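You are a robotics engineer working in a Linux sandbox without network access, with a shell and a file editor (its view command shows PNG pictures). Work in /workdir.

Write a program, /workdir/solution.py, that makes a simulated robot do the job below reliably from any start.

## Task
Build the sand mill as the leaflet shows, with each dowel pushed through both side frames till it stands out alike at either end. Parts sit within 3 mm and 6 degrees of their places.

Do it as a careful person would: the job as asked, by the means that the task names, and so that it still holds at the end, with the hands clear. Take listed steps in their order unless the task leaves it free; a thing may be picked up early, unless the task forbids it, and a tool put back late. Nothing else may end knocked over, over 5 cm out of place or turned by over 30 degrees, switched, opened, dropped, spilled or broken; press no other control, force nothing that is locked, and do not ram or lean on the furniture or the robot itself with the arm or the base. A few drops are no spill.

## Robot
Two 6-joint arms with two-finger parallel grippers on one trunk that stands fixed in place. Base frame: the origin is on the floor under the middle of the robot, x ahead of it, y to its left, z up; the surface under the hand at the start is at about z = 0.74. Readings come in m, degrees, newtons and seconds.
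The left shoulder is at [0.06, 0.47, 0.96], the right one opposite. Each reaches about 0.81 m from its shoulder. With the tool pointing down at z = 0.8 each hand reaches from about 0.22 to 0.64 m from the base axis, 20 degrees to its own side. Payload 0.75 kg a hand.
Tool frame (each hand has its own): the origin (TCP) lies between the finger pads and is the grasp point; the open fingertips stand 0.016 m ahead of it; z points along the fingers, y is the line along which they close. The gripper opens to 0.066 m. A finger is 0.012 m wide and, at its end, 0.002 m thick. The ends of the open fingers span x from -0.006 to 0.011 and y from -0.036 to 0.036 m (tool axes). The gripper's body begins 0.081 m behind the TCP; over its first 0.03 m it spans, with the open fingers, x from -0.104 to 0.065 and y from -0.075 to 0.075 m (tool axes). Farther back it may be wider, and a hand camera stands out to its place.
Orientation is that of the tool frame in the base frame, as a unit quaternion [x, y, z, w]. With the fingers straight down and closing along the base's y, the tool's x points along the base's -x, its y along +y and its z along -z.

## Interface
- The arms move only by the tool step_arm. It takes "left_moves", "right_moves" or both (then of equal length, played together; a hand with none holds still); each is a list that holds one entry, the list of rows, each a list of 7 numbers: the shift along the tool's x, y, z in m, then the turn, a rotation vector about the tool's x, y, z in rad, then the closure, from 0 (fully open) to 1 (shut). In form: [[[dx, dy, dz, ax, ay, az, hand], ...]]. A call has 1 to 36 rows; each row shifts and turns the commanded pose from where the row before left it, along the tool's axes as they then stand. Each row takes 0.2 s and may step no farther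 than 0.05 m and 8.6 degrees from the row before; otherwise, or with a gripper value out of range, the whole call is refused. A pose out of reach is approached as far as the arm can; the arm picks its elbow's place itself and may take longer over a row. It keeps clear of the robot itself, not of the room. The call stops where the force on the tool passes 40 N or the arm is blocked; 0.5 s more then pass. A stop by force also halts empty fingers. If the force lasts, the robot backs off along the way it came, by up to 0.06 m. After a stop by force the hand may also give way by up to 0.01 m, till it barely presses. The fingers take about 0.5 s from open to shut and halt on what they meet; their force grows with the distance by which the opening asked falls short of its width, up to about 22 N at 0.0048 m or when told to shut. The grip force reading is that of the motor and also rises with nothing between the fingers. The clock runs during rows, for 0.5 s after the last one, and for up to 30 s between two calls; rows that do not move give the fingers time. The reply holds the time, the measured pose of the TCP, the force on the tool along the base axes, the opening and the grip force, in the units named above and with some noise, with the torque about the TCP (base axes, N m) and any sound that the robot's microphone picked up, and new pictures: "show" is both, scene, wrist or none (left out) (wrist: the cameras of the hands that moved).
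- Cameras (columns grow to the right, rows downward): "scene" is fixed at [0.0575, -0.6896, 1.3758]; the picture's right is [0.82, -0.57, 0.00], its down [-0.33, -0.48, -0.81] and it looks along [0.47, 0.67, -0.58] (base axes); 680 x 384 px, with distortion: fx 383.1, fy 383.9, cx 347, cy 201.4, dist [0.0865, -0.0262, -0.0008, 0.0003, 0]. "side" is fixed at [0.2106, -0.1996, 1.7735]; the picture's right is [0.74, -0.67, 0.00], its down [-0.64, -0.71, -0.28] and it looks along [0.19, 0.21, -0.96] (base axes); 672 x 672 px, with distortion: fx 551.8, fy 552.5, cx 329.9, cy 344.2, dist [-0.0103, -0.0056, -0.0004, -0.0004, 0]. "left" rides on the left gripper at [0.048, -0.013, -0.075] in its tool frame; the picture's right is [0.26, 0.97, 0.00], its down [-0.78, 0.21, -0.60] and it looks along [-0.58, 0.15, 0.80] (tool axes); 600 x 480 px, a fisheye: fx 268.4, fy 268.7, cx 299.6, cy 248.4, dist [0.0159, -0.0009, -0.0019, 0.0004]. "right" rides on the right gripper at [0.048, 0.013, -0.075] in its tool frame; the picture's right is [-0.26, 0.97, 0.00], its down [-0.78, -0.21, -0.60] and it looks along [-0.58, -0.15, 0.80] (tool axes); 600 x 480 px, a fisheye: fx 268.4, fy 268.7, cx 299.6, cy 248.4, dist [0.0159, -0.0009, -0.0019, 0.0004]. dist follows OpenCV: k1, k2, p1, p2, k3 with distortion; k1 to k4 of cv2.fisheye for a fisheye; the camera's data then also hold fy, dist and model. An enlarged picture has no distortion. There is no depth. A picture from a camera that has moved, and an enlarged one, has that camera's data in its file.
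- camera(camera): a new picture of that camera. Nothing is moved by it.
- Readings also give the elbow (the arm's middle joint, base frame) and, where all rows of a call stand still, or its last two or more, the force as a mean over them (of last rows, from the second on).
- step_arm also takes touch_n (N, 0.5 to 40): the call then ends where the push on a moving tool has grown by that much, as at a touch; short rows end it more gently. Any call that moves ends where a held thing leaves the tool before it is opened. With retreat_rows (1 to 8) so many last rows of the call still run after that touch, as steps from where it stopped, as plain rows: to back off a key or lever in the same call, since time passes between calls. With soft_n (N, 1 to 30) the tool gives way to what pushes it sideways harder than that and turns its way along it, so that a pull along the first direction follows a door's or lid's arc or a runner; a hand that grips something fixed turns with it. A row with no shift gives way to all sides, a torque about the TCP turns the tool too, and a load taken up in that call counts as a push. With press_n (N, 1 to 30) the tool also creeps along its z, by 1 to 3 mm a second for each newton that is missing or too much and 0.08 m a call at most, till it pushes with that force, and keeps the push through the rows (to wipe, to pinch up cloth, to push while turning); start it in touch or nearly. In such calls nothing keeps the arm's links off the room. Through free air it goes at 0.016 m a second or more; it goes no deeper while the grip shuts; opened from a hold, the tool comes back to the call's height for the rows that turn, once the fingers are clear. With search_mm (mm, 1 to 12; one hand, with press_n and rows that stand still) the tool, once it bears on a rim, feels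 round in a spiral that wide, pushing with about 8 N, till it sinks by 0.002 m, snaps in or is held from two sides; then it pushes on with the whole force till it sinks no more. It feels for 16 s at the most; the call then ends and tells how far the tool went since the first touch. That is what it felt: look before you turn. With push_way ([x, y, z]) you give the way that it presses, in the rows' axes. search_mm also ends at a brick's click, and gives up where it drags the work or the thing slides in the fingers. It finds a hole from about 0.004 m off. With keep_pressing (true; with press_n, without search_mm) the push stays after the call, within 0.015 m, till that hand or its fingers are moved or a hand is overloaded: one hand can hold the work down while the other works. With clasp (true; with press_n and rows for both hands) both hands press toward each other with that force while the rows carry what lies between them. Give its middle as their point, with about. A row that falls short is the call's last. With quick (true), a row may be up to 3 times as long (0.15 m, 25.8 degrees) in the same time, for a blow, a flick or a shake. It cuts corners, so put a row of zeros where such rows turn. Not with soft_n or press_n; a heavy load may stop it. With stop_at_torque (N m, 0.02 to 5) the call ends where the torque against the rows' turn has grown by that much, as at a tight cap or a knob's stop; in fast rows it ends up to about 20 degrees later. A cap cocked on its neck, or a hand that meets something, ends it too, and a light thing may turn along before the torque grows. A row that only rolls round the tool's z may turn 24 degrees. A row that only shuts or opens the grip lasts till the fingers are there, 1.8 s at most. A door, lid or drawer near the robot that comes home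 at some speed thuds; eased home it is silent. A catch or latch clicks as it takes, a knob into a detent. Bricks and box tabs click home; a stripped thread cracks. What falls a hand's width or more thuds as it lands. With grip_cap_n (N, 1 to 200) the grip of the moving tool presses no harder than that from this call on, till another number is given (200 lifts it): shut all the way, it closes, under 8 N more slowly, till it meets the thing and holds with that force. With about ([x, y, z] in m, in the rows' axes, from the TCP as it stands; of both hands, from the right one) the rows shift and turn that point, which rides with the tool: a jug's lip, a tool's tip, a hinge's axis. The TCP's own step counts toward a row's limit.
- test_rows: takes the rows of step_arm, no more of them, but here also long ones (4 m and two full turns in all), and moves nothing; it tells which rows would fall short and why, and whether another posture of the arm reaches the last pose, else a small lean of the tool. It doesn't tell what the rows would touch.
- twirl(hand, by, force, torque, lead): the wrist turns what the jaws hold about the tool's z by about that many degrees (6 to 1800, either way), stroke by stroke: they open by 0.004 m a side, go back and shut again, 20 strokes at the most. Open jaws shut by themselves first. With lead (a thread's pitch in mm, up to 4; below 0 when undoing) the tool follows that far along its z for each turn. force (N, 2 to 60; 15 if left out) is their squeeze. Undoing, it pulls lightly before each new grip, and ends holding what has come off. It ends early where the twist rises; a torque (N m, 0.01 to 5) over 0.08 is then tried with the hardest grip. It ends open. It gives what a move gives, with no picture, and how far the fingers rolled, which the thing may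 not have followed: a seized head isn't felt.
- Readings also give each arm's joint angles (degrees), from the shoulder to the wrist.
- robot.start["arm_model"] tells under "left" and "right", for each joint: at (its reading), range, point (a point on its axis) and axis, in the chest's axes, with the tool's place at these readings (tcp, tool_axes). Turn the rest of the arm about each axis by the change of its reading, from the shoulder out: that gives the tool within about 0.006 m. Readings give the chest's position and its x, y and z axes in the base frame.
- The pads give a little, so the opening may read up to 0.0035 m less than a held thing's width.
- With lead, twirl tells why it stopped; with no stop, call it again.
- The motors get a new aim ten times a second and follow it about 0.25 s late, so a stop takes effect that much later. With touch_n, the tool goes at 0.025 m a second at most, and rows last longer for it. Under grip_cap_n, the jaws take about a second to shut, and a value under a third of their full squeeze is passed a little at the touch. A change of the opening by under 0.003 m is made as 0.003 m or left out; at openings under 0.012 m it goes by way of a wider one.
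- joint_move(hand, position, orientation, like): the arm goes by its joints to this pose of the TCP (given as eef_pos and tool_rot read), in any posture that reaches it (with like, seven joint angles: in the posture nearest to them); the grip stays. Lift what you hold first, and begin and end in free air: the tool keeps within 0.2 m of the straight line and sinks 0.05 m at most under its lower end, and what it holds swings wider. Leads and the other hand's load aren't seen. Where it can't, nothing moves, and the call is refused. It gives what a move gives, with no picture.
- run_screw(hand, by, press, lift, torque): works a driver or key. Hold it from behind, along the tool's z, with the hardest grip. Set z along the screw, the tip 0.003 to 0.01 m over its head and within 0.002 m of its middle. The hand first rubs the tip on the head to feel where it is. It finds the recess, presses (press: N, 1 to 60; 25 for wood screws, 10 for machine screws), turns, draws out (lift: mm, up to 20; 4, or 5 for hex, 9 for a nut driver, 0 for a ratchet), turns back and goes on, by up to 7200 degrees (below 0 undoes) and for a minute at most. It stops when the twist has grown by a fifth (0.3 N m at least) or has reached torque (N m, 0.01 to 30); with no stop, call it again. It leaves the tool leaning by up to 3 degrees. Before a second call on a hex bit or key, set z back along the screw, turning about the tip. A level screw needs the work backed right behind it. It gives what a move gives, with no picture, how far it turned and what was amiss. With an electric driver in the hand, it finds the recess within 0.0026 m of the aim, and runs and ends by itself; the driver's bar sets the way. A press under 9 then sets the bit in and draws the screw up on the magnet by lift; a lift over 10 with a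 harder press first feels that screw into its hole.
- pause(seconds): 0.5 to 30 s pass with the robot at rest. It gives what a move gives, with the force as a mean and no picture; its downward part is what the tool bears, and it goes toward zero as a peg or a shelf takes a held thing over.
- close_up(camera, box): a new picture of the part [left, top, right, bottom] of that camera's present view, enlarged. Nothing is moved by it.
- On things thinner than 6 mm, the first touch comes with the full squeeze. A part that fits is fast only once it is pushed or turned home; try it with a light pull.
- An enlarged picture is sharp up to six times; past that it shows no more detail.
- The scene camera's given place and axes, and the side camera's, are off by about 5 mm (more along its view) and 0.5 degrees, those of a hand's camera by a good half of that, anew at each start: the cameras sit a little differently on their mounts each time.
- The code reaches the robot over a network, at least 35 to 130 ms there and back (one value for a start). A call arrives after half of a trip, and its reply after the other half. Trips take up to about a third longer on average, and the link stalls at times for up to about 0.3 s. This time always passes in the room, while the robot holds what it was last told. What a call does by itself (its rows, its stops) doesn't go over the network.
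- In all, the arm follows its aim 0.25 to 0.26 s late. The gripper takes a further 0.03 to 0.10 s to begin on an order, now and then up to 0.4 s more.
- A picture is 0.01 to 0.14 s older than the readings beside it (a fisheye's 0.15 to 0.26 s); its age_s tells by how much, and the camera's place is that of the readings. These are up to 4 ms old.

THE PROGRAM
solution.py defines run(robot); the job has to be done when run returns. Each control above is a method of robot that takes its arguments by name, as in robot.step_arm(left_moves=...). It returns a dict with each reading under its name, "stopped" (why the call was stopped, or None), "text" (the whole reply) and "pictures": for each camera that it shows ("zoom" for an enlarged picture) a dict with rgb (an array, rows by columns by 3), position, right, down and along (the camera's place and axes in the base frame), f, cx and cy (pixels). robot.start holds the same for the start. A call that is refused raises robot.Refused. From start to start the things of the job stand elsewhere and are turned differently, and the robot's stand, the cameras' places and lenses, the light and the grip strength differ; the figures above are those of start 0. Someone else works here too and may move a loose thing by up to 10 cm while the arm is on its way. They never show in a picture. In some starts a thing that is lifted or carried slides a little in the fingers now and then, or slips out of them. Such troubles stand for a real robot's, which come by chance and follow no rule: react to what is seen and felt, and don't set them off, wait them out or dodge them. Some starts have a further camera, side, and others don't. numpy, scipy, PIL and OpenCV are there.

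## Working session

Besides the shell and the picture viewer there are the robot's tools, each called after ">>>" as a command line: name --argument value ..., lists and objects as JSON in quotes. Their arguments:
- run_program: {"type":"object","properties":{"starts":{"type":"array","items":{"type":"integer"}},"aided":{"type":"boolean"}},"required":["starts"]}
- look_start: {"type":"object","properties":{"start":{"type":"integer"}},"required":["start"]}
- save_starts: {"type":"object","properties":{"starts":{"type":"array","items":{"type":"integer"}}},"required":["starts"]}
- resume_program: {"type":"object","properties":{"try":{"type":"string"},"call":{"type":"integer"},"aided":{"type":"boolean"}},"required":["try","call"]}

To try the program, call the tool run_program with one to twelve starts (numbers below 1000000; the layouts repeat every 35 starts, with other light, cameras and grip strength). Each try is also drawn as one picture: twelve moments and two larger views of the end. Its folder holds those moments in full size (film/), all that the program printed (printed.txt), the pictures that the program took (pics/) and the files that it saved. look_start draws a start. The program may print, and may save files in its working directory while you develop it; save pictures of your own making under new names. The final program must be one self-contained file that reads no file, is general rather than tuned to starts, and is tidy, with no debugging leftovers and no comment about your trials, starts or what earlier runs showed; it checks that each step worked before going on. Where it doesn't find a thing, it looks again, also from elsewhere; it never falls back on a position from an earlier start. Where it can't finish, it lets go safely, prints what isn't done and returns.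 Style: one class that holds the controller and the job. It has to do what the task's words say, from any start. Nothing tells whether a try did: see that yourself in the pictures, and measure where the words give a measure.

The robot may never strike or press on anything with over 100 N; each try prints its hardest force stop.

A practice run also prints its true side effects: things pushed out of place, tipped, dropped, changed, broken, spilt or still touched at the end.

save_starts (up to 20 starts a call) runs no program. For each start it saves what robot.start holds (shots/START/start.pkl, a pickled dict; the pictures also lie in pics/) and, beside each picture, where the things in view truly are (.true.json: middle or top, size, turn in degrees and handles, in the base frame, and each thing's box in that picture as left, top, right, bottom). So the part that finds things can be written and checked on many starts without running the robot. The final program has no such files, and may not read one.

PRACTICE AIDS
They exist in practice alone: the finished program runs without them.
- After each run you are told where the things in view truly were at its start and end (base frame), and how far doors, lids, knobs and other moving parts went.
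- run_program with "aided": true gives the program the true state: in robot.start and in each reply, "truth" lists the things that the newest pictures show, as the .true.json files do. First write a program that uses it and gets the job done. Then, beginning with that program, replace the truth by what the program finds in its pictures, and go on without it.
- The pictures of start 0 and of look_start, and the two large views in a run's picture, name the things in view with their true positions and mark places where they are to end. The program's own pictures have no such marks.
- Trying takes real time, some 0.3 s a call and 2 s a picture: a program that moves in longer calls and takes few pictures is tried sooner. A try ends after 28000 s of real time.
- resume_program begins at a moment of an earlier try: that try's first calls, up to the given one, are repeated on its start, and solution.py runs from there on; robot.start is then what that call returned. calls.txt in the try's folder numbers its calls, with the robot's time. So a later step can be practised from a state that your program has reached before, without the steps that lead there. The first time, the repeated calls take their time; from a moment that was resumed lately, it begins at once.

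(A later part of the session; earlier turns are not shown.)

```bash
cd /workdir && cat src/i_job.py dev/harness.py dev/x_job.py dev/build.py dev/lib.py dev/log.sh dev/show.py
```

```text
    # ------------------------------------------------------------ the job

    def across_frames(self, x, z):
        """The pose midway between the frames at a place of their outline, its y leading through both."""
        a, b = (apply(self.place(name), np.array([x, 0, z]) * MM) for name in self.frames)
        base = self.place("base")[:3, :3]
        y = unit(a - b) * np.sign((a - b) @ base[:, 1])
        ahead = unit(np.cross(y, base[:, 2]))
        return pose((a + b) / 2, np.column_stack([ahead, y, np.cross(ahead, y)]))

    def turn_costs(self, hand, goal, away):
        """The turns that leave the held part as it is, and how hard it is to set it in each."""
        name = self.held(hand)
        turns = symmetries(self.kind[name], 5)
        cost = self.efforts(hand, goal @ turns @ inv(self.local[name]), self.opening[hand] + 1, 0,
                            self.obstacles(but=[name]), away)
        if np.isinf(cost.min()):
            raise Setback(f"the {name} lies badly in the fingers")
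        order = np.argsort(cost)[:np.isfinite(cost).sum()]
        return turns[order], cost[order]

    def offset(self, name, goal, way):
        """How far the part's leading end is beside its line into the goal, and how far it has to go."""
        points = SHAPES[self.kind[name]]["points"]
        ahead = points @ goal[:3, :3].T @ way
        points = points[ahead > ahead.max() - 13 * MM]
        rest = apply(goal, points) - apply(self.place(name), points)
        return norm(rest - np.outer(rest @ way, way)).max() / MM, (rest @ way).max() / MM

    def bring(self, hand, goal):
        """The pose of the tool at which the held part is at the goal."""
        return goal @ inv(self.local[self.held(hand)])

    def jostled(self, mm=0.7, lean=0.3):
        """Allows for the mill having given way to a touch: it slides, and its frames lean in their slots."""
        self.loosen("base", spread((mm, mm, 0.05), (0.03, 0.03, 0.4 * mm)))
        together, coupled = np.zeros(len(self.cover)), self.parent["deck"] == "base"
        for name in self.kind:
            if self.parent[name] == "base" and name != "tray":
                motion = np.r_[0, 0, 0, X] if name in self.frames else np.r_[-Y * self.local[name][2, 3], 0, 0, 0]
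                together[self.block[name]] = own = adjoint(inv(self.local[name])) @ motion * lean * DEG
                self.loosen(name, spread(0.1, 0.05) + np.outer(own, own) * (0.02 if coupled else 0.5))
        self.cover += np.outer(together, together)

    def line_up(self, hand, goal, way, distance, mates):
        """Brings the held part in line with the goal, that many millimetres before it, as both cameras see it."""
        name = self.held(hand)
        for _ in range(3):
            self.line(hand, self.bring(hand, pose(-distance * MM * way) @ goal()), 0.3)
            self.loosen(name, self.slip(name, 0.5, 0.5))
            before = self.offset(name, goal(), way)[0]
            if not any([self.look(eye, *mates, name)[-1] for eye in (OTHER[hand], hand)]):
                raise Setback(f"the {name} has slipped")
            say('   lined up',before,self.offset(name, goal(), way))
            if self.offset(name, goal(), way)[0] < 2:
                return

    def creep(self, hand, goal, way, mouths, end=0):
        """Moves the held part in along its way till it has `end` millimetres to go; False if it is stopped.
        Around each mouth, where it has so many to go, it advances in small steps, and enters only in line."""
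        name, stalls, waits = self.held(hand), 0, 0
        aside, left = self.offset(name, goal(), way)
        while left > end + 1.2 and stalls < 3:
            mouth = max([m for m in mouths if m < left + 4], default=-np.inf)
            wait = mouth == mouths[0] and mouth - 1 < left < mouth + 6 and aside > 1.1 and waits < 6
            to_go = max(left, mouth + 2) if wait else max(end, left - 14, min(left - 3, mouth + 3)) - 3 * stalls
            self.line(hand, self.bring(hand, pose(-to_go * MM * way) @ goal()), 0.12, to_go > mouths[0] - 2 and not stalls)
            before, (aside, left) = left, self.offset(name, goal(), way)
            waits, stalls = waits + wait, 0 if wait or before - left > 1 else stalls + 1
            say('   creep %.1f -> %.1f aside %.1f'%(to_go,left,aside),self.reply[hand+'_ft_force'])
        return left < end + 3

    def seat(self, name, target, depth, mates, parent, force=4):
        """Sets a part straight down into its place, which it enters by that many millimetres."""
        away = (depth + 20) * MM * Z
        hand = self.fetch(name, self.worth(name, target()[None], away))
        turn = self.turn_costs(hand, target(), away)[0][0]
        tools = self.bring(hand, shift(z=[0, depth + 20]) @ target() @ turn)
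        self.clear_for(hand, tools, None)
        self.go(hand, self.joints(hand, tools[1]))
        self.check_hold(hand)
        self.watch(OTHER[hand], apply(target(), SHAPES[self.kind[name]]["points"].mean(0) / 2), [name, *mates],
                   hand_shapes(hand, tools[0], self.opening[hand] + SLACK))
        self.look(OTHER[hand], *mates, name, close=True)
        for _ in range(3):
            self.line_up(hand, lambda: target() @ turn, -Z, depth + 6, mates)
            if self.creep(hand, lambda: target() @ turn, -Z, [depth]):
                self.press(hand, -force * Z)
            self.jostled()
            self.loosen(name, self.slip(name, 2, 1.5))
            for eye in (hand, OTHER[hand]):
                self.look(eye, *mates, name)
            if self.offset(name, target() @ turn, -Z)[1] < 3:
                break
            self.line(hand, shift(z=8) @ self.place(hand), 0.15, False)
        else:
            raise Setback(f"the {name} didn't go in")
        self.let_go(hand, parent, steady=target() @ turn if name in self.frames else None)
        self.fitted[name] = target
        self.jostled(0.7, 1.5)
        self.look(OTHER[hand], *mates, name, close=True)
        if all(frame in self.fitted for frame in self.frames):
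            self.settle()

    def first_hold(self, name, target, away, hands):
        value = self.worth(name, target[None], away, hands)
        return {hand: np.where(np.arange(len(value[hand])) == 0, value[hand], np.inf) for hand in HANDS}

    def axle(self, wheel, dowel, hole, holder):
        """Holds a wheel between the frames and pushes a dowel through all three."""
        def target():
            return self.across_frames(*HOLES[hole])

        pusher, along = OTHER[holder], 0.11 * target()[:3, 1]
        self.fetch(dowel, self.first_hold(dowel, target(), along, [pusher]))
        self.fetch(wheel, self.first_hold(wheel, target(), 0.06 * Z, [holder]))
        rolls, roll_costs = self.turn_costs(pusher, target(), along)
        pushing = self.joints(pusher, self.bring(pusher, target() @ rolls @ shift(y=-30)))
        best = (np.inf,)
        for turn, cost in zip(*self.turn_costs(holder, target(), 0.06 * Z)):
            shapes = [s for tool in self.bring(holder, shift(z=[0, 40]) @ target() @ turn) for s in hand_shapes(holder, tool, 52)]
            gap = self.gaps(pusher, pushing, boxes_of(shapes), 11)
            total = cost + roll_costs + 3 * np.maximum(1 - gap / 0.04, 0) ** 2
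            if total.min() < best[0]:
                best = (total.min(), turn, rolls[total.argmin()], gap[total.argmin()])
        _, turn, roll, gap = best
        say('   pair',best[0],gap)
        self.go(pusher, self.joints(pusher, self.bring(pusher, target() @ roll @ shift(y=-110))))
        self.check_hold(pusher)
        self.go(holder, self.joints(holder, self.bring(holder, shift(z=60) @ target() @ turn)))
        self.check_hold(holder)
        self.look(holder, "base", *self.frames)
        way = (target() @ roll)[:3, 1]
        self.line_up(holder, lambda: target() @ turn, -Z, 46, self.frames)
        if not self.creep(holder, lambda: target() @ turn, -Z, [40]):
            raise Setback(f"the {wheel} wheel didn't go in")
        self.line(pusher, self.bring(pusher, target() @ roll @ shift(y=-84)), 0.3)
        self.line_up(holder, lambda: target() @ turn, way, 0, self.frames)
        self.trim(holder, self.bring(holder, target() @ turn), 0.8)
        self.line_up(pusher, lambda: target() @ roll, way, 81, self.frames)
        if not self.creep(pusher, lambda: target() @ roll, way, [76, 68], 32):
            raise Setback(f"the {dowel} didn't go in")
        self.let_go(holder, "base", 70)
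        self.loosen(wheel, spread((1, 2, 1), (1, 15, 1)))
        self.fitted[wheel] = target
        self.push_home(pusher, target, roll, ["base", *self.frames])

    def push_home(self, hand, target, roll, mates):
        """Pushes a dowel on till its tip is through the far frame, and lets go of it."""
        def goal():
            return target() @ roll

        name, way = self.held(hand), goal()[:3, 1]
        for attempt in range(7):
            self.jostled(1.5, 2)
            self.loosen(name, spread(1, 1))
            for eye in (OTHER[hand], hand):
                self.look(eye, *mates, name)
            left = self.offset(name, goal(), way)[1]
            say('   push_home',self.offset(name, goal(), way));status(self)
            if left < 19.5:
                break
            if attempt and left > 23:
                self.line_up(hand, goal, way, 31, mates)
            self.creep(hand, goal, way, [26], 15)
        else:
            raise Setback(f"the {name} didn't go through")
        self.let_go(hand, "base", 25)
        self.fitted[name] = target
        self.jostled(0.7, 2)
        self.loosen(name, spread((0.3, 1.5, 0.3), 0.5))
        self.settle()

    def lean(self, frame):
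        return (inv(self.place("base")) @ self.place(frame))[1, 2] / DEG

    def off_centre(self, dowel):
        return (inv(self.fitted[dowel]()) @ self.place(dowel))[1, 3] / MM

    def vagueness(self, name):
        """How far, in millimetres, a fitted part's ends may be from where they are thought to be in the mill."""
        kind = self.kind[name]
        scale = np.repeat([1, norm(SHAPES[kind]["points"]).max()], 3)
        if HOLDS[kind]["axis"] is not None:
            scale[3 + HOLDS[kind]["axis"]] = 0
        return np.sqrt((np.diag(self.doubt(name, "base")) * scale ** 2).max()) / MM

    def examine(self, *names):
        """Measures fitted parts against the base, from new places as long as one of them is in doubt."""
        for hand in HANDS:
            self.look(hand, "base", *names)
        for hand in HANDS * 2 + (None,):
            vague = [name for name in names if self.vagueness(name) > 0.8]
            say('   vague',[(n,round(self.vagueness(n),2)) for n in names])
            if not vague:
                return
            if hand is None:
                raise Setback(f"the {vague[0]} isn't where it was put")
            self.watch(hand, apply(self.place("base"), 0.07 * Z), ["base", *vague])
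            self.look(hand, "base", *names, close=True)

    def nudge(self, dowel):
        """Pushes a dowel by its end, with shut fingertips, till it stands out alike. Gripped, it would bind."""
        sign = -np.sign(self.off_centre(dowel))
        way, turns = sign * self.fitted[dowel]()[:3, 1], symmetries("dowel")
        poses = turns[(self.fitted[dowel]() @ turns)[:, :3, 1] @ way > 0] @ FINGERTIP
        start = pose(-abs(self.off_centre(dowel)) * MM * way) @ self.fitted[dowel]()
        cost = {hand: self.efforts(hand, start @ poses, -SLACK, 0, self.obstacles(but=[dowel]), 0.025 * way)
                for hand in HANDS}
        hand = min(HANDS, key=lambda h: cost[h].min())
        if np.isinf(cost[hand].min()):
            raise Setback(f"the end of the {dowel} is out of reach")
        tip = poses[cost[hand].argmin()]

        def tool(to_go):
            return pose(-to_go * MM * way) @ self.fitted[dowel]() @ tip

        left = -sign * self.off_centre(dowel)
        self.clear_for(hand, np.array([tool(left + 25), tool(0)]), 0)
        self.set_opening(hand, 0)
        self.go(hand, self.joints(hand, tool(left + 22)))
        self.watch(OTHER[hand], self.place(dowel)[:3, 3], [dowel, *self.frames], hand_shapes(hand, tool(0), 0))
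        for eye in (OTHER[hand], hand):
            self.look(eye, "base", *self.frames, dowel)
        self.trim(hand, tool(-sign * self.off_centre(dowel) + 4), 1.0)
        for _ in range(10):
            left = -sign * self.off_centre(dowel)
            say('   nudge left',left,mmdeg(inv(tool(left))@self.place(hand)))
            if left < 0.8:
                break
            self.line(hand, tool(max(left - 10, 0)), 0.1, False)
            pushed = max((self.place(hand) - tool(left))[:3, 3] @ way, 0)
            self.local[dowel] = inv(self.place("base")) @ pose(pushed * way) @ self.place(dowel)
            self.jostled(0.4, min(2.5, 0.5 + 400 * pushed))
            self.loosen(dowel, spread((0.2, 1.5, 0.2), 0.2))
            self.look(OTHER[hand], "base", *self.frames, dowel)
        self.line(hand, tool(22), 0.3)
        self.jostled(0.3, 2)

    def straighten(self, names):
        """Takes hold of the handiest of these parts of the leaning mill, and stands it upright."""
        plans = {name: self.best_grasp(name, dict.fromkeys(HANDS, 0), HANDS) for name in names}
        name = min(names, key=lambda n: plans[n][0])
        cost, hand, hold, grasp, askew = plans[name]
        if np.isinf(cost):
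            raise Setback(f"the leaning {name} is out of reach")
        self.clear_for(hand, self.place(name) @ grasp @ shift(z=[0, -60]), FULL_OPENING)
        self.grip(hand, name, hold, grasp, askew)
        upright = self.place("base") @ shift(z=140) if name == "deck" else self.fitted[name]()
        self.let_go(hand, "base", steady=upright @ about(2, 180 * ((inv(upright) @ self.place(name))[0, 0] < 0)))
        self.jostled(0.7, 2.5)

    def settle(self):
        """Sees to it that the frames stand upright and the dowels stand out alike."""
        dowels = [name for name in self.fitted if self.kind[name] == "dowel"]
        for _ in range(10):
            self.examine(*(name for name in self.fitted if self.kind[name] in ("frame", "deck", "dowel")))
            status(self)
            leaning = [name for name in self.frames if abs(self.lean(name)) > 1.3]
            worst = max(dowels, key=lambda name: abs(self.off_centre(name)), default=None)
            uneven = np.ptp([self.lean(name) for name in self.frames]) > 1.5
            if worst and abs(self.off_centre(worst)) > (6 if uneven and leaning else 1.6):
                self.nudge(worst)
            elif leaning:
                self.straighten(["deck"] if "deck" in self.fitted else leaning)
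            else:
                return
        raise Setback("the mill doesn't come straight")

    def pin(self, dowel, hole):
        """Pushes a dowel through the tabs above the deck."""
        def target():
            return self.across_frames(*HOLES[hole])

        along = 0.11 * target()[:3, 1]
        hand = self.fetch(dowel, self.first_hold(dowel, target(), along, HANDS))
        roll = self.turn_costs(hand, target(), along)[0][0]
        tools = self.bring(hand, target() @ roll @ shift(y=[0, -50, -100]))
        self.clear_for(hand, tools, None)
        self.go(hand, self.joints(hand, tools[2]))
        self.check_hold(hand)
        self.watch(OTHER[hand], apply(target() @ roll, -0.03 * Y), [dowel, "deck", *self.frames],
                   [s for tool in tools for s in hand_shapes(hand, tool, 24)])
        self.look(OTHER[hand], "deck", *self.frames, dowel, close=True)
        way = (target() @ roll)[:3, 1]
        self.line_up(hand, lambda: target() @ roll, way, 81, ["deck", *self.frames])
        self.creep(hand, lambda: target() @ roll, way, [76], 32)
        self.push_home(hand, target, roll, ["base", "deck", *self.frames])
import pickle, os, sys, time, json, traceback
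sys.path[:0]=['/workdir','/workdir/dev']
exec(open('/workdir/dev/truth.py').read())
np.set_printoptions(precision=2,suppress=True,linewidth=200)
def mmdeg(T): return np.round(log(T)/np.r_[[MM]*3,[DEG]*3],1)
class Spy:
    def __init__(s,r): s.r=r;s.start=r.start;s.Refused=r.Refused;s.n=0;s.pic=0;s.t=0;s.truth=[]
    known=[]
    def dog(s,truth):
        for x in truth:
            same=[y for y in s.known if y['name']==x['name']];d=[np.abs(np.subtract(x['centre'],y['centre'])).max() for y in same]
            if x['name'] in('leaflet',) or x['centre'][2]>0.95 or (d and min(d)<0.0025): continue
            if WATCH and d and min(d)<0.02: s.known.remove(same[int(np.argmin(d))]);say('  MOVED',x['name'],same[int(np.argmin(d))]['centre'],'->',x['centre'],x.get('tilt'))
            s.known.append(x)
    def __getattr__(s,k):
        f=getattr(s.r,k)
        def g(**a):
            s.n+=1;out=f(**a);s.t=out.get('t',s.t)
            if out.get('pictures'): s.pic+=1;s.truth=out.get('truth',[])
            if k=='step_arm' and WATCH: s.dog(s.r.camera(camera='scene').get('truth') or [])
            else: s.dog(out.get('truth') or [])
            if k in('step_arm','joint_move'):
                extra=[l for l in out['text'].split('\n') if not l.startswith(('t:','left_','right_','chest','truth','left joints','right joints')) and l.strip()]
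                if extra or out['stopped']: say('  TEXT',out['stopped'],' | '.join(extra)[:300])
            return out
        return g
WATCH=os.path.exists('/workdir/tmp/watch')
LOG=open('log.txt','w');SPY=None;MATCHES=[]
def say(*a):
    print(f'[{SPY.n} {SPY.t:.0f}s]',*a,file=LOG,flush=True)
def wrap(name,after=None):
    f=getattr(SandMill,name)
    def g(self,*a,**k):
        say(name,*[x for x in a if isinstance(x,(str,int,np.integer,list))and len(str(x))<60]);t=time.process_time()
        out=f(self,*a,**k)
        if after: after(self,out,*a,**k)
        return out
    setattr(SandMill,name,g)
def state(self,out,hand,*a,**k):
    say('   ->',hand,'tcp',self.place(hand)[:3,3]/MM,'open %.1f'%self.opening[hand],'F',self.reply[hand+'_ft_force'],'grip',self.reply[hand+'_finger_force'])
for _n in('go','watch','pick','check_hold','let_go','hand_over','fetch','line_up','push_home','nudge','straighten','settle','examine','move','seat','axle','pin'): wrap(_n)
for _n in('grip','press'): wrap(_n,state)
_trim=SandMill.trim
def trim(self,hand,T,*a,**k):
    d=mmdeg(inv(T)@self.place(hand));_trim(self,hand,T,*a,**k);say('  trim',hand,d,'->',mmdeg(inv(T)@self.place(hand)))
SandMill.trim=trim
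_match=SandMill.match
def match(self,picture,name):
    cam=picture['hand']+' camera';guess=inv(self.place(cam))@self.place(name);doubt=self.doubt(name,cam)+MODEL_ERROR
    screens=self.screens(picture['hand'],self.place(cam),but=[name])
    out=_match(self,picture,name);f=self.last_fit
    key=(SPY.pic,)
    if not os.path.exists(f'p{SPY.pic}.pkl'): pickle.dump({k:v for k,v in picture.items() if k!='tone'}|{'table':self.table_tone[picture['hand']]},open(f'p{SPY.pic}.pkl','wb'))
    MATCHES.append(dict(pic=SPY.pic,name=name,kind=self.kind[name],guess=guess,doubt=doubt,out=out,pose=f and f['pose'],
        screens=[(next(k for k,v in FORMS.items() if v['solids'] is s),T,m) for s,T,m in screens]))
    say(f"  m{len(MATCHES)-1} p{SPY.pic} {picture['hand'][0]}{'' if picture.get('model')=='fisheye' else 'z'} {name}: {out}",*([f"{'WIDE' if f.get('wide') else ''} sh {f['share']:.2f} n {f['count']} sur {f.get('surprise',0):.0f}",mmdeg(inv(guess)@f['pose'])] if f else []))
    return out
SandMill.match=match
FORMS=dict(SHAPES,f1=FINGERS[1],f2=FINGERS[-1],pl=PALMS['left'],pr=PALMS['right'],link=LINK)
SERVO=[]
_send=SandMill.send
def send(self,aims):
    before=dict(self.q);_send(self,aims)
    for h,p in aims.items(): SERVO.append(dict(n=SPY.n,hand=h,q0=before[h],q1=self.q[h],aims=backward(p),load=self.held(h),by=[f.name for f in traceback.extract_stack() if f.name in('trim','line','go','press','set_opening','send')][0]))
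SandMill.send=send
def save(m,tag):
    pickle.dump(({k:v for k,v in m.__dict__.items() if k not in('robot','last_fit','fitted')},SPY.n,tag),open(f'state_{tag}.pkl','wb'));print('saved',tag,'call',SPY.n,'t',SPY.t);say('SAVED',tag)
def start_number(): return int(os.getcwd().split('start')[-1].split('_')[0])
def begin(robot):
    global SPY
    SPY=Spy(robot);SPY.dog(robot.start.get('truth') or [])
    if robot.start['t']>0:
        d,SPY.n,tag=pickle.load(open(open('/workdir/tmp/resume.txt').read().strip(),'rb'))
        m=SandMill.__new__(SandMill);m.__dict__.update(d);m.robot=SPY;m.take(robot.start)
        return m,tag
    return SandMill(SPY),None
def steps(m,tag,todo):
    names=[n for n,_ in todo]
    try:
        for n,f in todo[names.index(tag)+1 if tag else 0:]:
            f();save(m,n)
    except Exception as e:
        print('FAILED',repr(e));say(traceback.format_exc())
    pickle.dump(MATCHES,open('matches.pkl','wb'));pickle.dump(SERVO,open('servo.pkl','wb'))
def truth_init(m):
    import tools_layout
    d=os.getcwd();os.chdir('/workdir');P=true_parts(tools_layout.things(int(d.split('start')[-1].split('_')[0])%35));os.chdir(d);n={}
    for kind,T in P:
        n[kind]=n.get(kind,0)+1
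        m.add(kind+(f' {n[kind]}' if kind in('frame','dowel','red') else ''),None,T,spread((1,1,.3),(.3,.3,1)),kind)

def status(m):
    B=inv(m.place('base'));out=[]
    for n,k in m.kind.items():
        if m.carried_by(m.parent[n],'base'):
            T=B@m.place(n);out.append(f"{n} {np.round(T[:3,3]/MM,1)}"+(f" lean {-np.degrees(T[1,2]):.1f}" if k=='frame' else ''))
    say('STATUS',*out)
    t=m.robot.camera(camera='scene').get('truth') or [];b=[x for x in t if x['name']=='mill base']
    if b:
        Bt=inv(pose(b[0]['centre'])@about(2,b[0]['yaw'])@shift(z=9))
        say('TRUTH',*[f"{x['name'][-5:]} {np.round(apply(Bt,x['centre'])/MM)}"+(f" t{x['tilt']}" if 'frame' in x['name'] else '') for x in t if x is not b[0] and 'tray' not in x['name'] and np.abs(apply(Bt,x['centre'])[:2]).max()<.08])
exec(open('/workdir/dev/harness.py').read())
def run(robot):
    m,tag=begin(robot)
    def init():
        truth_init(m)
        for h in HANDS: m.go(h,m.parked(h))
        for h in HANDS:
            m.watch(h,m.place('base')[:3,3],['base']);m.look(h,'base',close=True);m.go(h,m.parked(h))
        m.frames=['frame 1','frame 2']
    def wheels():
        for n in('red 1','red 2'):
            h='right';m.watch(h,m.place(n)[:3,3],[n]);p=m.develop(h,m.robot.camera(camera=h)['pictures'][h]);R=[]
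            for k in('red','yellow'):
                for a in(0,15,30):
                    f=fit(p,SHAPES[k],inv(m.place(h+' camera'))@m.place(n)@about(1,a),spread(2,(1,8,1)));R.append((f['share'],k,a,f['pose']))
            _,k,a,T=max(R,key=lambda r:r[0]);del m.kind[n];m.add(k,None,m.place(h+' camera')@T,spread(2,3),k);m.look(h,k,close=True)
    B=lambda T:(lambda:m.place('base')@T)
    if start_number()%35!=3:
        return steps(m,tag,[('init',init),('base',lambda:m.move('base',shift(420,-30,758)@about(2,[0,180])))])
    steps(m,tag,[('init',init),('wheels',wheels),
      ('yellow',lambda:m.move('yellow',shift(560,-175,768)@about(2,np.arange(0,180,20)))),
      ('f1',lambda:m.seat('frame 2',B(shift(y=25)),11,['base'],'base')),
      ('f2',lambda:m.seat('frame 1',B(shift(y=-25)),11,['base'],'base')),
      ('a1',lambda:m.axle('yellow','dowel 1','low axle','right')),
      ('a2',lambda:m.axle('red','dowel 2','high axle','right')),
      ('deck',lambda:m.seat('deck',lambda:m.across_frames(0,140),27,m.frames,'base')),
      ('p1',lambda:m.pin('dowel 3','low pin')),
      ('p2',lambda:m.pin('dowel 4','high pin')),
      ('hopper',lambda:m.seat('hopper',lambda:m.place('deck')@shift(-14,0,-6),12,['deck'],'deck')),
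      ('sieve',lambda:m.seat('sieve',lambda:m.place('hopper')@shift(z=37),7,['deck','hopper'],'hopper')),
      ])
"""build.py [extra dev file]: concatenates src/*.py (and an experiment that overrides run) into solution.py"""
import sys,glob
s=''.join(open(f).read() for f in sorted(glob.glob('/workdir/src/*.py')))
for f in sys.argv[1:]: s+='\n\n'+open(f).read()
open('/workdir/solution.py','w').write(s)
compile(s,'solution.py','exec');print(len(s.splitlines()),'lines')
import sys,glob,pickle,time
sys.path.insert(0,'/workdir/dev');sys.path.insert(0,'/workdir')
open('/workdir/tmp/all.py','w').write(''.join(open(_f).read() for _f in sorted(glob.glob('/workdir/src/*.py'))))
exec(compile(open('/workdir/tmp/all.py').read(),'/workdir/tmp/all.py','exec'))
np.set_printoptions(precision=4,suppress=True,linewidth=200)
from mont import mont
def cam_T(p): return pose(p['position'],Rotation.from_matrix(np.array([p['right'],p['down'],p['along']]).T).as_matrix())
def mmdeg(T): return np.round(log(T)/np.r_[[MM]*3,[DEG]*3],2)
def draw(pic,items,scale=2,crop=True):
    im=cv2.resize(pic['rgb'][:,:,::-1],None,fx=scale,fy=scale,interpolation=cv2.INTER_CUBIC);al=[]
    for sh,T,hide in items:
        m=marks(pic,sh,T,hide,10000)
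        if m is None: continue
        for u,n in zip(m['pixel'],m['normal']):
            c=(u+.5)*scale-.5;t=np.array([-n[1],n[0]])*2
            cv2.line(im,tuple(((c-t)*16).astype(int)),tuple(((c+t)*16).astype(int)),(255,0,255),1,cv2.LINE_AA,4);al.append(c)
    if crop and al:
        a=np.maximum(np.min(al,0)-30,0).astype(int);b=(np.max(al,0)+30).astype(int);im=im[a[1]:b[1],a[0]:b[0]]
    return im
exec(open('/workdir/dev/truth.py').read())
from tools_layout import things as layout_things
class FakeRobot:
    def __init__(s,start): s.start=start
def set_q(m,q,opening):
    for h in HANDS:
        block=m.block[h];keep=np.exp(-np.abs(q[h]-m.q[h]).sum()/0.8)
        m.cover[block]*=keep;m.cover[:,block]*=keep
        m.loosen(h,(1-keep**2)*spread(.35,.1)+spread(.05,.015));m.local[h]=exp(keep*log(m.local[h]))
        m.local[h+' arm']=forward(q[h]+m.offsets[h]);m.q[h]=q[h];m.opening[h]=opening[h]
def fake(s):
    m=SandMill(FakeRobot(pickle.load(open(f'/workdir/shots/{s}/start.pkl','rb'))));n={}
    for kind,T in true_parts(layout_things(s)):
        n[kind]=n.get(kind,0)+1
        m.add(kind+(f' {n[kind]}' if kind in('frame','dowel','red') else ''),None,T,spread(.5,.5),kind)
    return m
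#!/bin/bash
# log.sh RUN[:START] from_call to_call [grep]
d=$(python3 -c "import sys;sys.path.insert(0,'/workdir/dev');from mont import rundir;print(rundir('$1'))")
grep -v "joints allow" $d/log.txt | awk -v a=${2:-0} -v b=${3:-99999} '{if(substr($1,1,1)=="["){n=substr($1,2)+0}; if(n>=a&&n<=b)print}' | sed -E 's/^\[([0-9]+) [0-9]+s\]/\1/; s/  */ /g; s/\[ /[/g; s/-?0\.([] ])/0\1/g; s/: True//; s/ sur / s/; s/ n / n/; s/ sh / /' | grep -E "${4:-.}" | grep -vE "^[0-9]+ go " | sed 's/np.float64//g; s/\(\.[0-9][0-9]\)[0-9]*/\1/g' | grep -vE '^ ' | cut -c1-${W:-150}
"""show.py RUN[:START] m1,m2,.. cols [cell]: overlays of logged matches (guess yellow, fit magenta) -> tmp/a.png"""
import sys
exec(open('/workdir/dev/lib.py').read())
from mont import rundir
FORMS=dict(SHAPES,f1=FINGERS[1],f2=FINGERS[-1],pl=PALMS['left'],pr=PALMS['right'],link=LINK)
def load(run,k):
    M=pickle.load(open(run+'/matches.pkl','rb'))[k];p=pickle.load(open(f"{run}/p{M['pic']}.pkl",'rb'))
    p['tone']=tones(p['rgb'])-p['table']+np.float32([0,0,0 if p.get('model')=='fisheye' else .2])
    return M,p,[(FORMS[n]['solids'],T,m) for n,T,m in M['screens']]
if __name__=='__main__':
    run=rundir(sys.argv[1]);ims=[]
    for k in sys.argv[2].split(','):
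        M,p,scr=load(run,int(k.strip('gwr')));T=M['guess'] if 'g' in k or M['pose'] is None else M['pose']
        im=draw(p,[] if 'r' in k else [(SHAPES[M['kind']],T,scr)],2,'w' not in k).copy();cv2.putText(im,k,(5,25),0,.9,(0,255,0),2);ims.append(im)
    mont(ims,int(sys.argv[3]),'/workdir/tmp/a.png',int(sys.argv[4]) if len(sys.argv)>4 else 600,.8)
```

View /workdir/tmp/leaflet.png

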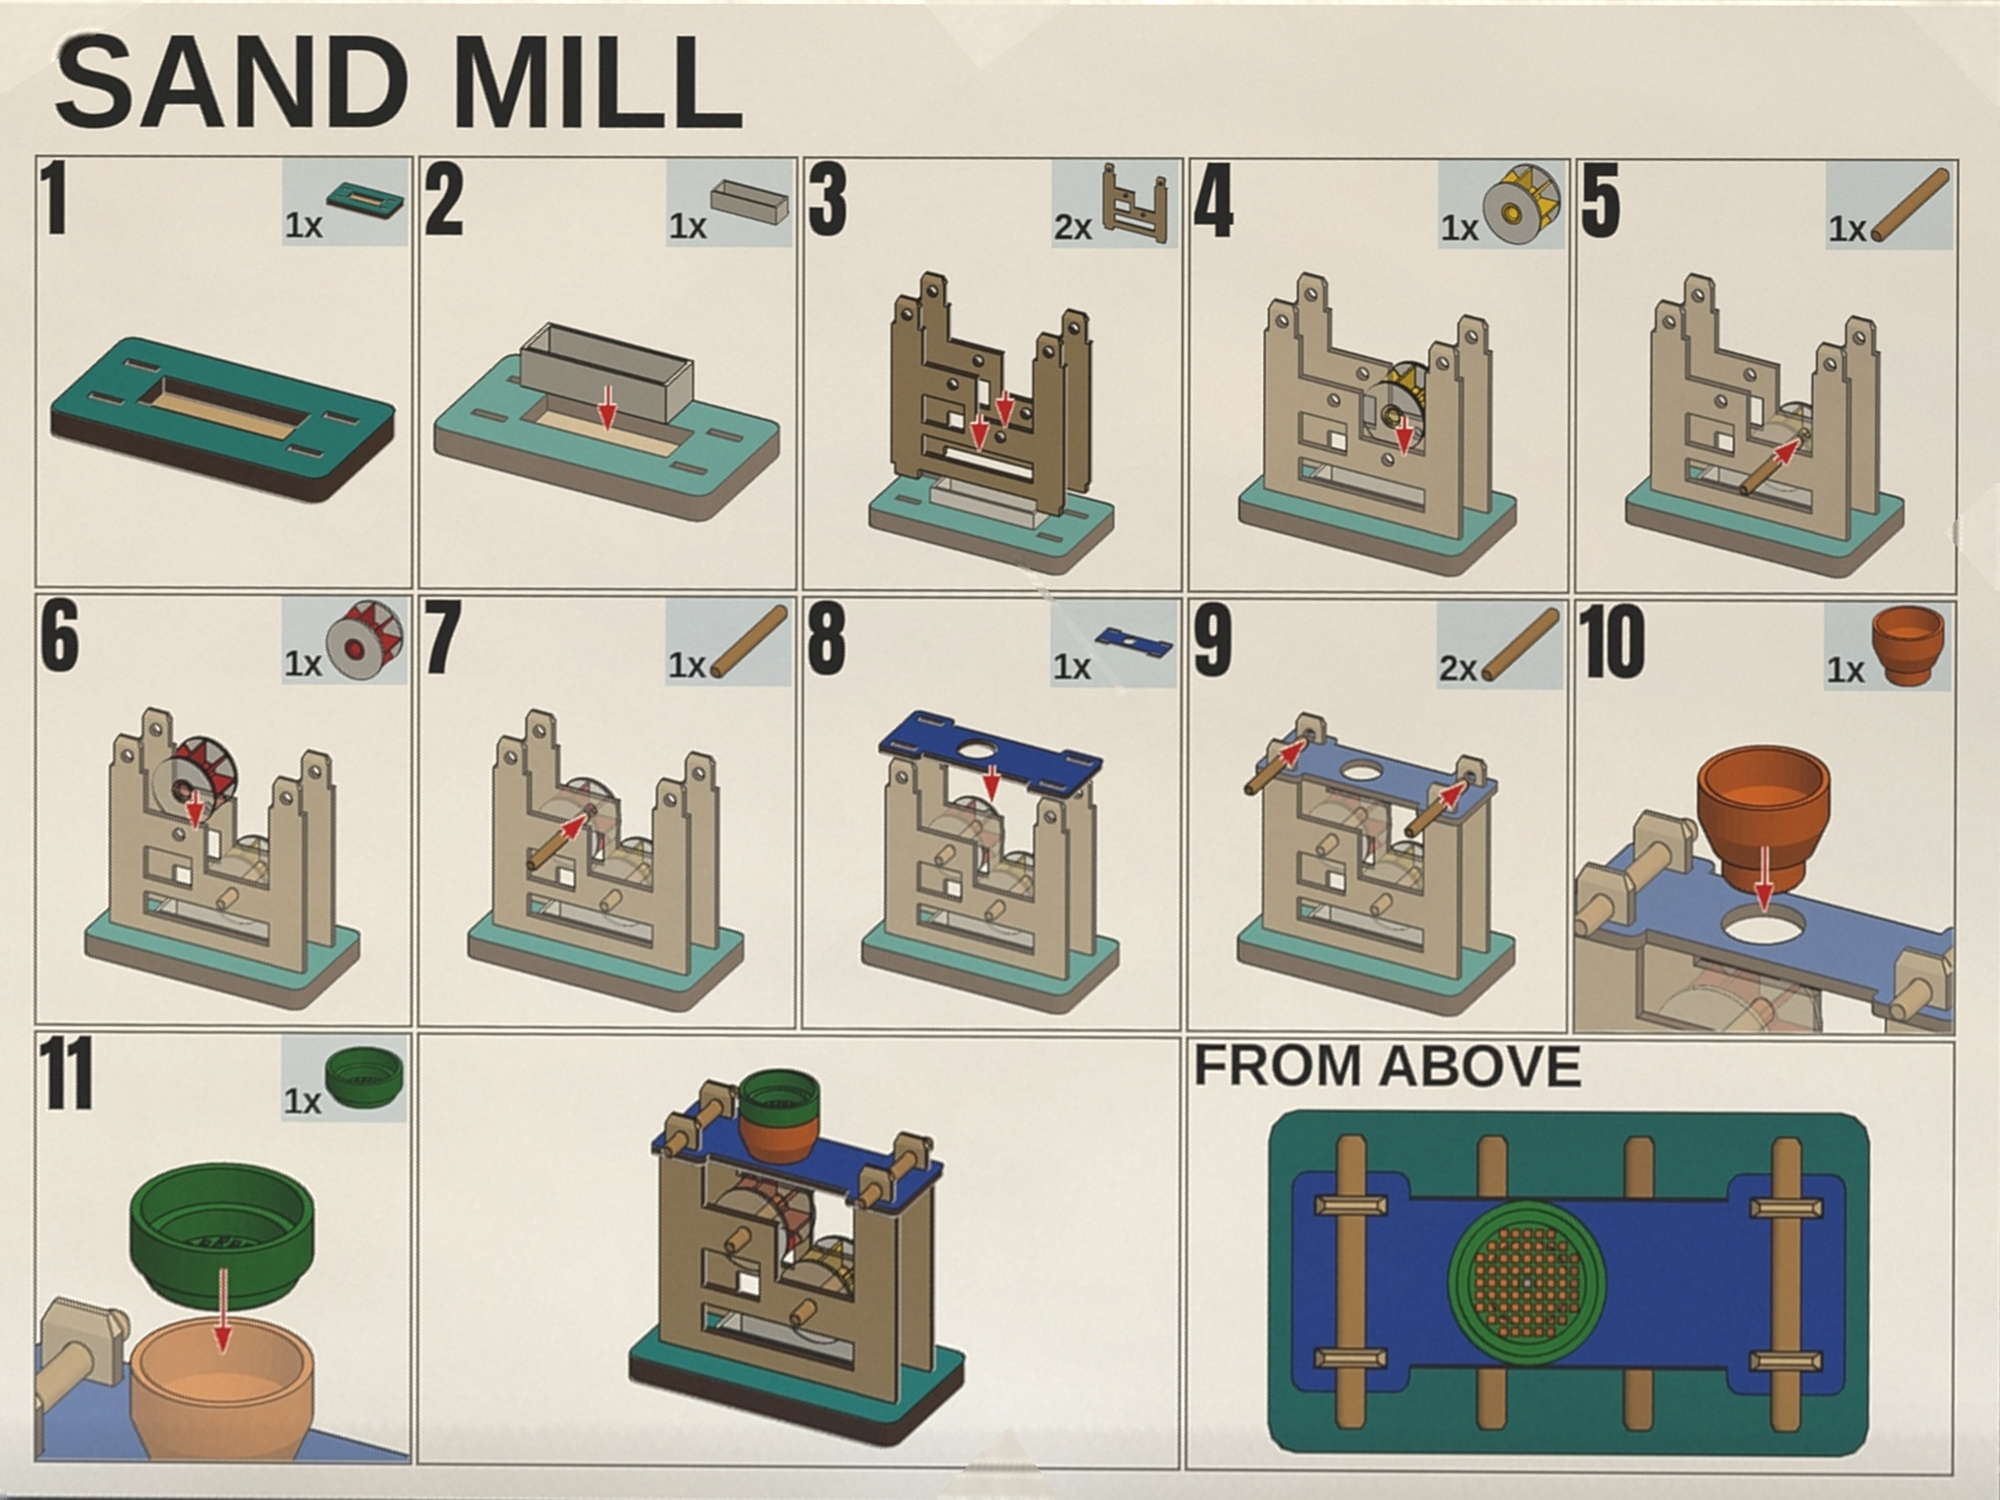

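```bash
cd /workdir && cat tmp/q4.py; cat dev/truth.py; cat tools_layout.py; ls runs | tail -8; ls runs/029_start73 | head -30
```

```text
import sys
sys.argv=['x']
exec(open('/workdir/dev/show.py').read().split("if __name__")[0])
ims=[]
for run,ks in(('29:73',((99,98),(102,101))),('29:38',((91,90),(94,93)))):
    r=rundir(run)
    for kd,kf in ks:
        M,p,scr=load(r,kd);F,_,scf=load(r,kf);print(M['name'],F['name'])
        tip=project(p,apply(M['pose'],np.array([[0,.048,0],[0,-.048,0]])));hole=project(p,apply(F['pose'],np.array([25,0,55])*MM))
        t=tip[np.argmin(norm(tip-hole))];c=(t*6).astype(int)
        for items in([],[(SHAPES['dowel'],M['pose'],scr),(SHAPES['frame'],F['pose'],scf)]):
            im=draw(p,items,6,False);ims.append(im[c[1]-220:c[1]+220,c[0]-220:c[0]+220].copy())
        rel=inv(F['pose'])@M['pose'];print((apply(rel,np.array([[0,.048,0],[0,-.048,0]]))/MM).round(1))
mont(ims,4,'/workdir/tmp/a.png',440,.8)
TRUE_KINDS={'mill base':('base',9),'catch tray':('tray',-13.5),'side frame':('frame',-78),'paddle wheel':('red',0),'dowel':('dowel',0),'top deck':('deck',-3),
 'sand hopper':('hopper',-22),'sand sieve':('sieve',-10.5),'frame rack':('rack',-9),'wheel cradle':('cradle',-5),'dowel rest':('rest',-8),'deck rest':('prop',-6)}
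def true_parts(things):
    out=[];seen=set()
    for t in things:
        key=(t['name'],tuple(t['centre']))
        if key in seen or t['name'] not in TRUE_KINDS: continue
        seen.add(key);kind,dz=TRUE_KINDS[t['name']]
        if kind not in SHAPES: continue
        T=pose(t['centre'])@about(2,t['yaw'])@shift(z=dz)
        if kind in('tray','hopper','sieve','rack','cradle','rest','prop') and abs(T[2,3]-.74)<.002: T[2,3]=.74
        out.append((kind,T))
    return out
import json,glob,pickle,numpy as np,cv2
def things(s):
    th={}
    for f in glob.glob(f'shots/{s}/pics/*.true.json'):
        for t in json.load(open(f))['things']:
            th.setdefault((t['name'],tuple(t['centre'])),t)
    return list(th.values())
if __name__=='__main__':
    col={'mill base':(130,130,0),'catch tray':(120,120,120),'side frame':(0,80,160),'paddle wheel':(0,0,255),'dowel':(0,140,220),'top deck':(255,0,0),'sand hopper':(0,120,255),'sand sieve':(0,160,0)}
    W=np.full((5*250,7*270,3),255,np.uint8)
    names=set()
    for s in range(35):
        ox,oy=(s%7)*270,(s//7)*250
        def P(x,y): return (int(ox+135-y*230),int(oy+235-x*260))
        cv2.rectangle(W,(ox,oy),(ox+269,oy+249),(0,0,0),1)
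        cv2.putText(W,str(s),(ox+5,oy+15),0,0.5,(0,0,0))
        for y in(.47,-.47): cv2.circle(W,P(.06,y),4,(0,0,0),-1)
        for t in things(s):
            names.add((t['name'],tuple(t['size'])))
            a=np.radians(t['yaw']);R=np.array([[np.cos(a),-np.sin(a)],[np.sin(a),np.cos(a)]])
            pts=[np.array(t['centre'][:2])+R@np.array([i*t['size'][0]/2,j*t['size'][1]/2]) for i,j in((1,1),(1,-1),(-1,-1),(-1,1))]
            cv2.polylines(W,[np.array([P(*p) for p in pts])],True,col.get(t['name'],(170,170,200)),2 if t['name']=='mill base' else 1,cv2.LINE_AA)
    cv2.imwrite('tmp/layouts.png',W)
    print(names)
    for s in range(35):
        print(s,[(t['centre'],t['yaw']) for t in things(s) if t['name']=='mill base'],[(t['centre'],t['yaw'],t['tilt']) for t in things(s) if t['name']=='paddle wheel'],[(t['centre'],t['yaw']) for t in things(s) if t['name']=='side frame'])
025_start3
026_start3
027_start1
027_start3
028_start3
028_start38
029_start38
029_start73
calls.txt
film
film.png
log.txt
matches.pkl
p1.pkl
p10.pkl
p11.pkl
p12.pkl
p13.pkl
p14.pkl
p15.pkl
p16.pkl
p17.pkl
p18.pkl
p19.pkl
p2.pkl
p20.pkl
p21.pkl
p22.pkl
p23.pkl
p24.pkl
p25.pkl
p26.pkl
p27.pkl
p28.pkl
p29.pkl
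p3.pkl
p30.pkl
p31.pkl
```

```bash
cd /workdir && grep -n "axle\|pair\|SAVED" runs/029_start73/log.txt | head; a=$(grep "pair" runs/029_start73/log.txt | head -1 | sed -E 's/^\[([0-9]+).*/\1/'); dev/log.sh 29:73 $a 9999 | head -70
```

```text
12:[11 32s] SAVED init
21:[19 41s] SAVED wheels
40:[40 74s] SAVED yellow
81:[78 129s] SAVED f1
135:[119 194s] SAVED f2
136:[119 194s] axle yellow dowel 1 low axle right
173:[163 266s]    pair 0.37916921382913543 0.0336430264803828
243:    ('a1',lambda:m.axle('yellow','dowel 1','low axle','right')),
246:  File "solution.py", line 1510, in axle
163 m67 p55 r yellow 0.86 n86 s0 [0 -0.2 -0.4 0.2 0.3 -0.2]
163 pair 0.37 0.03
166 check_hold left
167 m68 p56 l dowel 1 0.89 n98 s1 [0.7 0.3 -0.2 -0.5 0 0.1]
170 check_hold right
171 m69 p57 r yellow 0.87 n86 s6 [-1.7 -0.1 -1. -0.1 3.3 0.2]
172 m70 p58 r base 0.40 n91 s1 [-0.5 0.2 0.1 0 0.1 -0.1]
172 m71 p58 r frame 1 0.87 n223 s15 [0.2 -0.4 0.3 0.7 -0.1 -0.2]
172 m72 p58 r frame 2 WIDE 0.76 n144 s2 [1.1 -1. 1.2 2.5 0.4 0.1]
172 line_up right 46 ['frame 1', 'frame 2']
174 m73 p59 l frame 1 0.58 n70 s2 [-0.7 -0.6 0.2 0 0.1 0.1]
174 m74 p59 l frame 2 0.90 n275 s5 [-1. -0.4 -1. -0.2 -0.7 0.1]
174 m75 p59 l yellow: None
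175 m76 p60 r frame 1 0.83 n228 s14 [0 0.3 -0.1 -0.6 -0.1 0.1]
175 m77 p60 r frame 2 0.74 n126 s11 [0 0.9 0.2 0.5 0 0.1]
175 m78 p60 r yellow 0.88 n86 s0 [0 -0.1 -0.2 0.1 0.2 0 ]
175 lined up 0.93 ((2.01), (47.95))
177 m79 p61 l frame 1 0.68 n61 s2 [-0.1 -0.2 0 0 0.1 0.2]
177 m80 p61 l frame 2 0.89 n282 s1 [-0.1 -0.1 0 -0.2 -0.1 0.1]
177 m81 p61 l yellow 0.88 n20 s3 [0.6 0 0.9 0 -0.3 -0.1]
178 m82 p62 r frame 1 0.81 n229 s4 [0 -0.3 0.2 0.1 -0.2 0 ]
178 m83 p62 r frame 2 0.70 n136 s4 [0 0.3 0.1 0.3 0 0.1]
178 m84 p62 r yellow 0.87 n86 s3 [-0.4 0 -0.6 0 -0.1 0 ]
178 lined up 2.32 ((2.73), (46.11))
180 m85 p63 l frame 1 0.71 n62 s1 [-0.2 0 -0.1 0 0 0.1]
180 m86 p63 l frame 2 0.90 n290 s12 [-0.2 -0.1 0.3 -0.3 -0.3 -0.1]
180 m87 p63 l yellow 0.90 n25 s2 [0.3 0 0.7 -0.1 -0.2 -0.1]
181 m88 p64 r frame 1 0.84 n231 s9 [0.1 -0.2 0 -0.4 -0.1 0 ]
181 m89 p64 r frame 2 0.57 n150 s7 [-0.1 0.2 0 -0.4 -0.1 0 ]
181 m90 p64 r yellow 0.87 n86 s5 [-0.3 -0.1 -0.7 0 0.2 0 ]
181 lined up 1.28 ((1.71), (45.70))
182 creep 45.7 -> 46.2 aside 0.8 [4.9, 4.5, -1.0]
183 creep 43.0 -> 43.2 aside 0.9 [1.1, 0.6, 0.9]
184 creep 40.2 -> 39.6 aside 0.9 [0.9, 1.2, 1.7]
185 creep 36.6 -> 35.5 aside 1.3 [-1.5, -2.4, -0.6]
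186 creep 21.5 -> 20.6 aside 1.0 [0.5, 1.1, -0.2]
187 creep 6.6 -> 6.0 aside 1.3 [0.1, 0.6, 0.6]
188 creep 0.0 -> -0.3 aside 1.2 [0.7, -0.1, 2.1]
189 line_up right 0 ['frame 1', 'frame 2']
191 m91 p65 l frame 1 0.86 n49 s2 [0.2 0.2 -0.2 0.1 0.2 0 ]
191 m92 p65 l frame 2 WIDE 0.87 n294 s4 [-0.1 -0.3 -0.4 -3.8 0.3 0.2]
191 m93 p65 l yellow 0.64 n46 s5 [0.2 0.2 1.3 -0.2 -0.4 0.1]
192 m94 p66 r frame 1 0.78 n240 s7 [-0.5 0 0 0.2 -0.2 0.1]
192 m95 p66 r frame 2 0.69 n167 s11 [-0.5 1. -0.2 0.7 0.1 -0.2]
192 m96 p66 r yellow 0.76 n84 s6 [0.1 0.1 -0.6 0.1 0.3 0.1]
192 lined up 1.39 ((0.95), (-1.75))
195 trim right [0.9 -2.4 -0.4 -0.5 0.2 -0.5] -> [0.5 0.4 -0.2 0 0.1 0 ]
195 line_up left 81 ['frame 1', 'frame 2']
197 m97 p67 r frame 1 0.73 n245 s5 [-0.3 -0.3 0.2 0.2 -0.1 0.1]
197 m98 p67 r frame 2 0.63 n138 s1 [-0.1 0.1 0 0.1 -0.1 0 ]
197 m99 p67 r dowel 1 0.87 n71 s18 [0.2 -1.1 0.6 -1. 0 1. ]
198 m100 p68 l frame 1 0.89 n51 s1 [-0.1 0.2 -0.2 0.1 0.1 -0.1]
198 m101 p68 l frame 2 0.86 n291 s2 [0 -0.3 0 -0.2 0.1 0.1]
198 m102 p68 l dowel 1 0.86 n96 s8 [0.2 0.7 0.2 0.3 0 -0.5]
198 lined up 1.33 ((1.01), (81.66))
199 creep 78.7 -> 78.5 aside 0.3 [-1.3, 1.2, 0.2]
200 creep 75.5 -> 75.6 aside 0.8 [-1.7, 1.7, 1.5]
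201 creep 72.6 -> 72.6 aside 0.3 [-2.1, 2.8, 1.4]
202 creep 69.6 -> 72.0 aside 1.5 [-1.7, 4.4, 1.2]
203 creep 66.0 -> 69.6 aside 3.4 [-2.7, 4.3, 0.2]
204 creep 66.6 -> 69.6 aside 3.5 [0.4, 2.8, -0.2]
205 creep 63.6 -> 68.7 aside 5.6 [-2.4, 4.8, 1.7]
206 creep 59.7 -> 67.2 aside 8.5 [-3.6, 7.1, 1.5]
207 creep 64.2 -> 68.0 aside 6.5 [2.5, 1.2, 0.1]
208 creep 62.0 -> 67.7 aside 6.6 [-1.2, 5.0, -0.3]
209 creep 58.7 -> 66.9 aside 8.7 [-3.1, 6.2, 1.4]
209 Traceback (most recent call last):
<run_path>.Setback: the dowel 1 didn't go in
```

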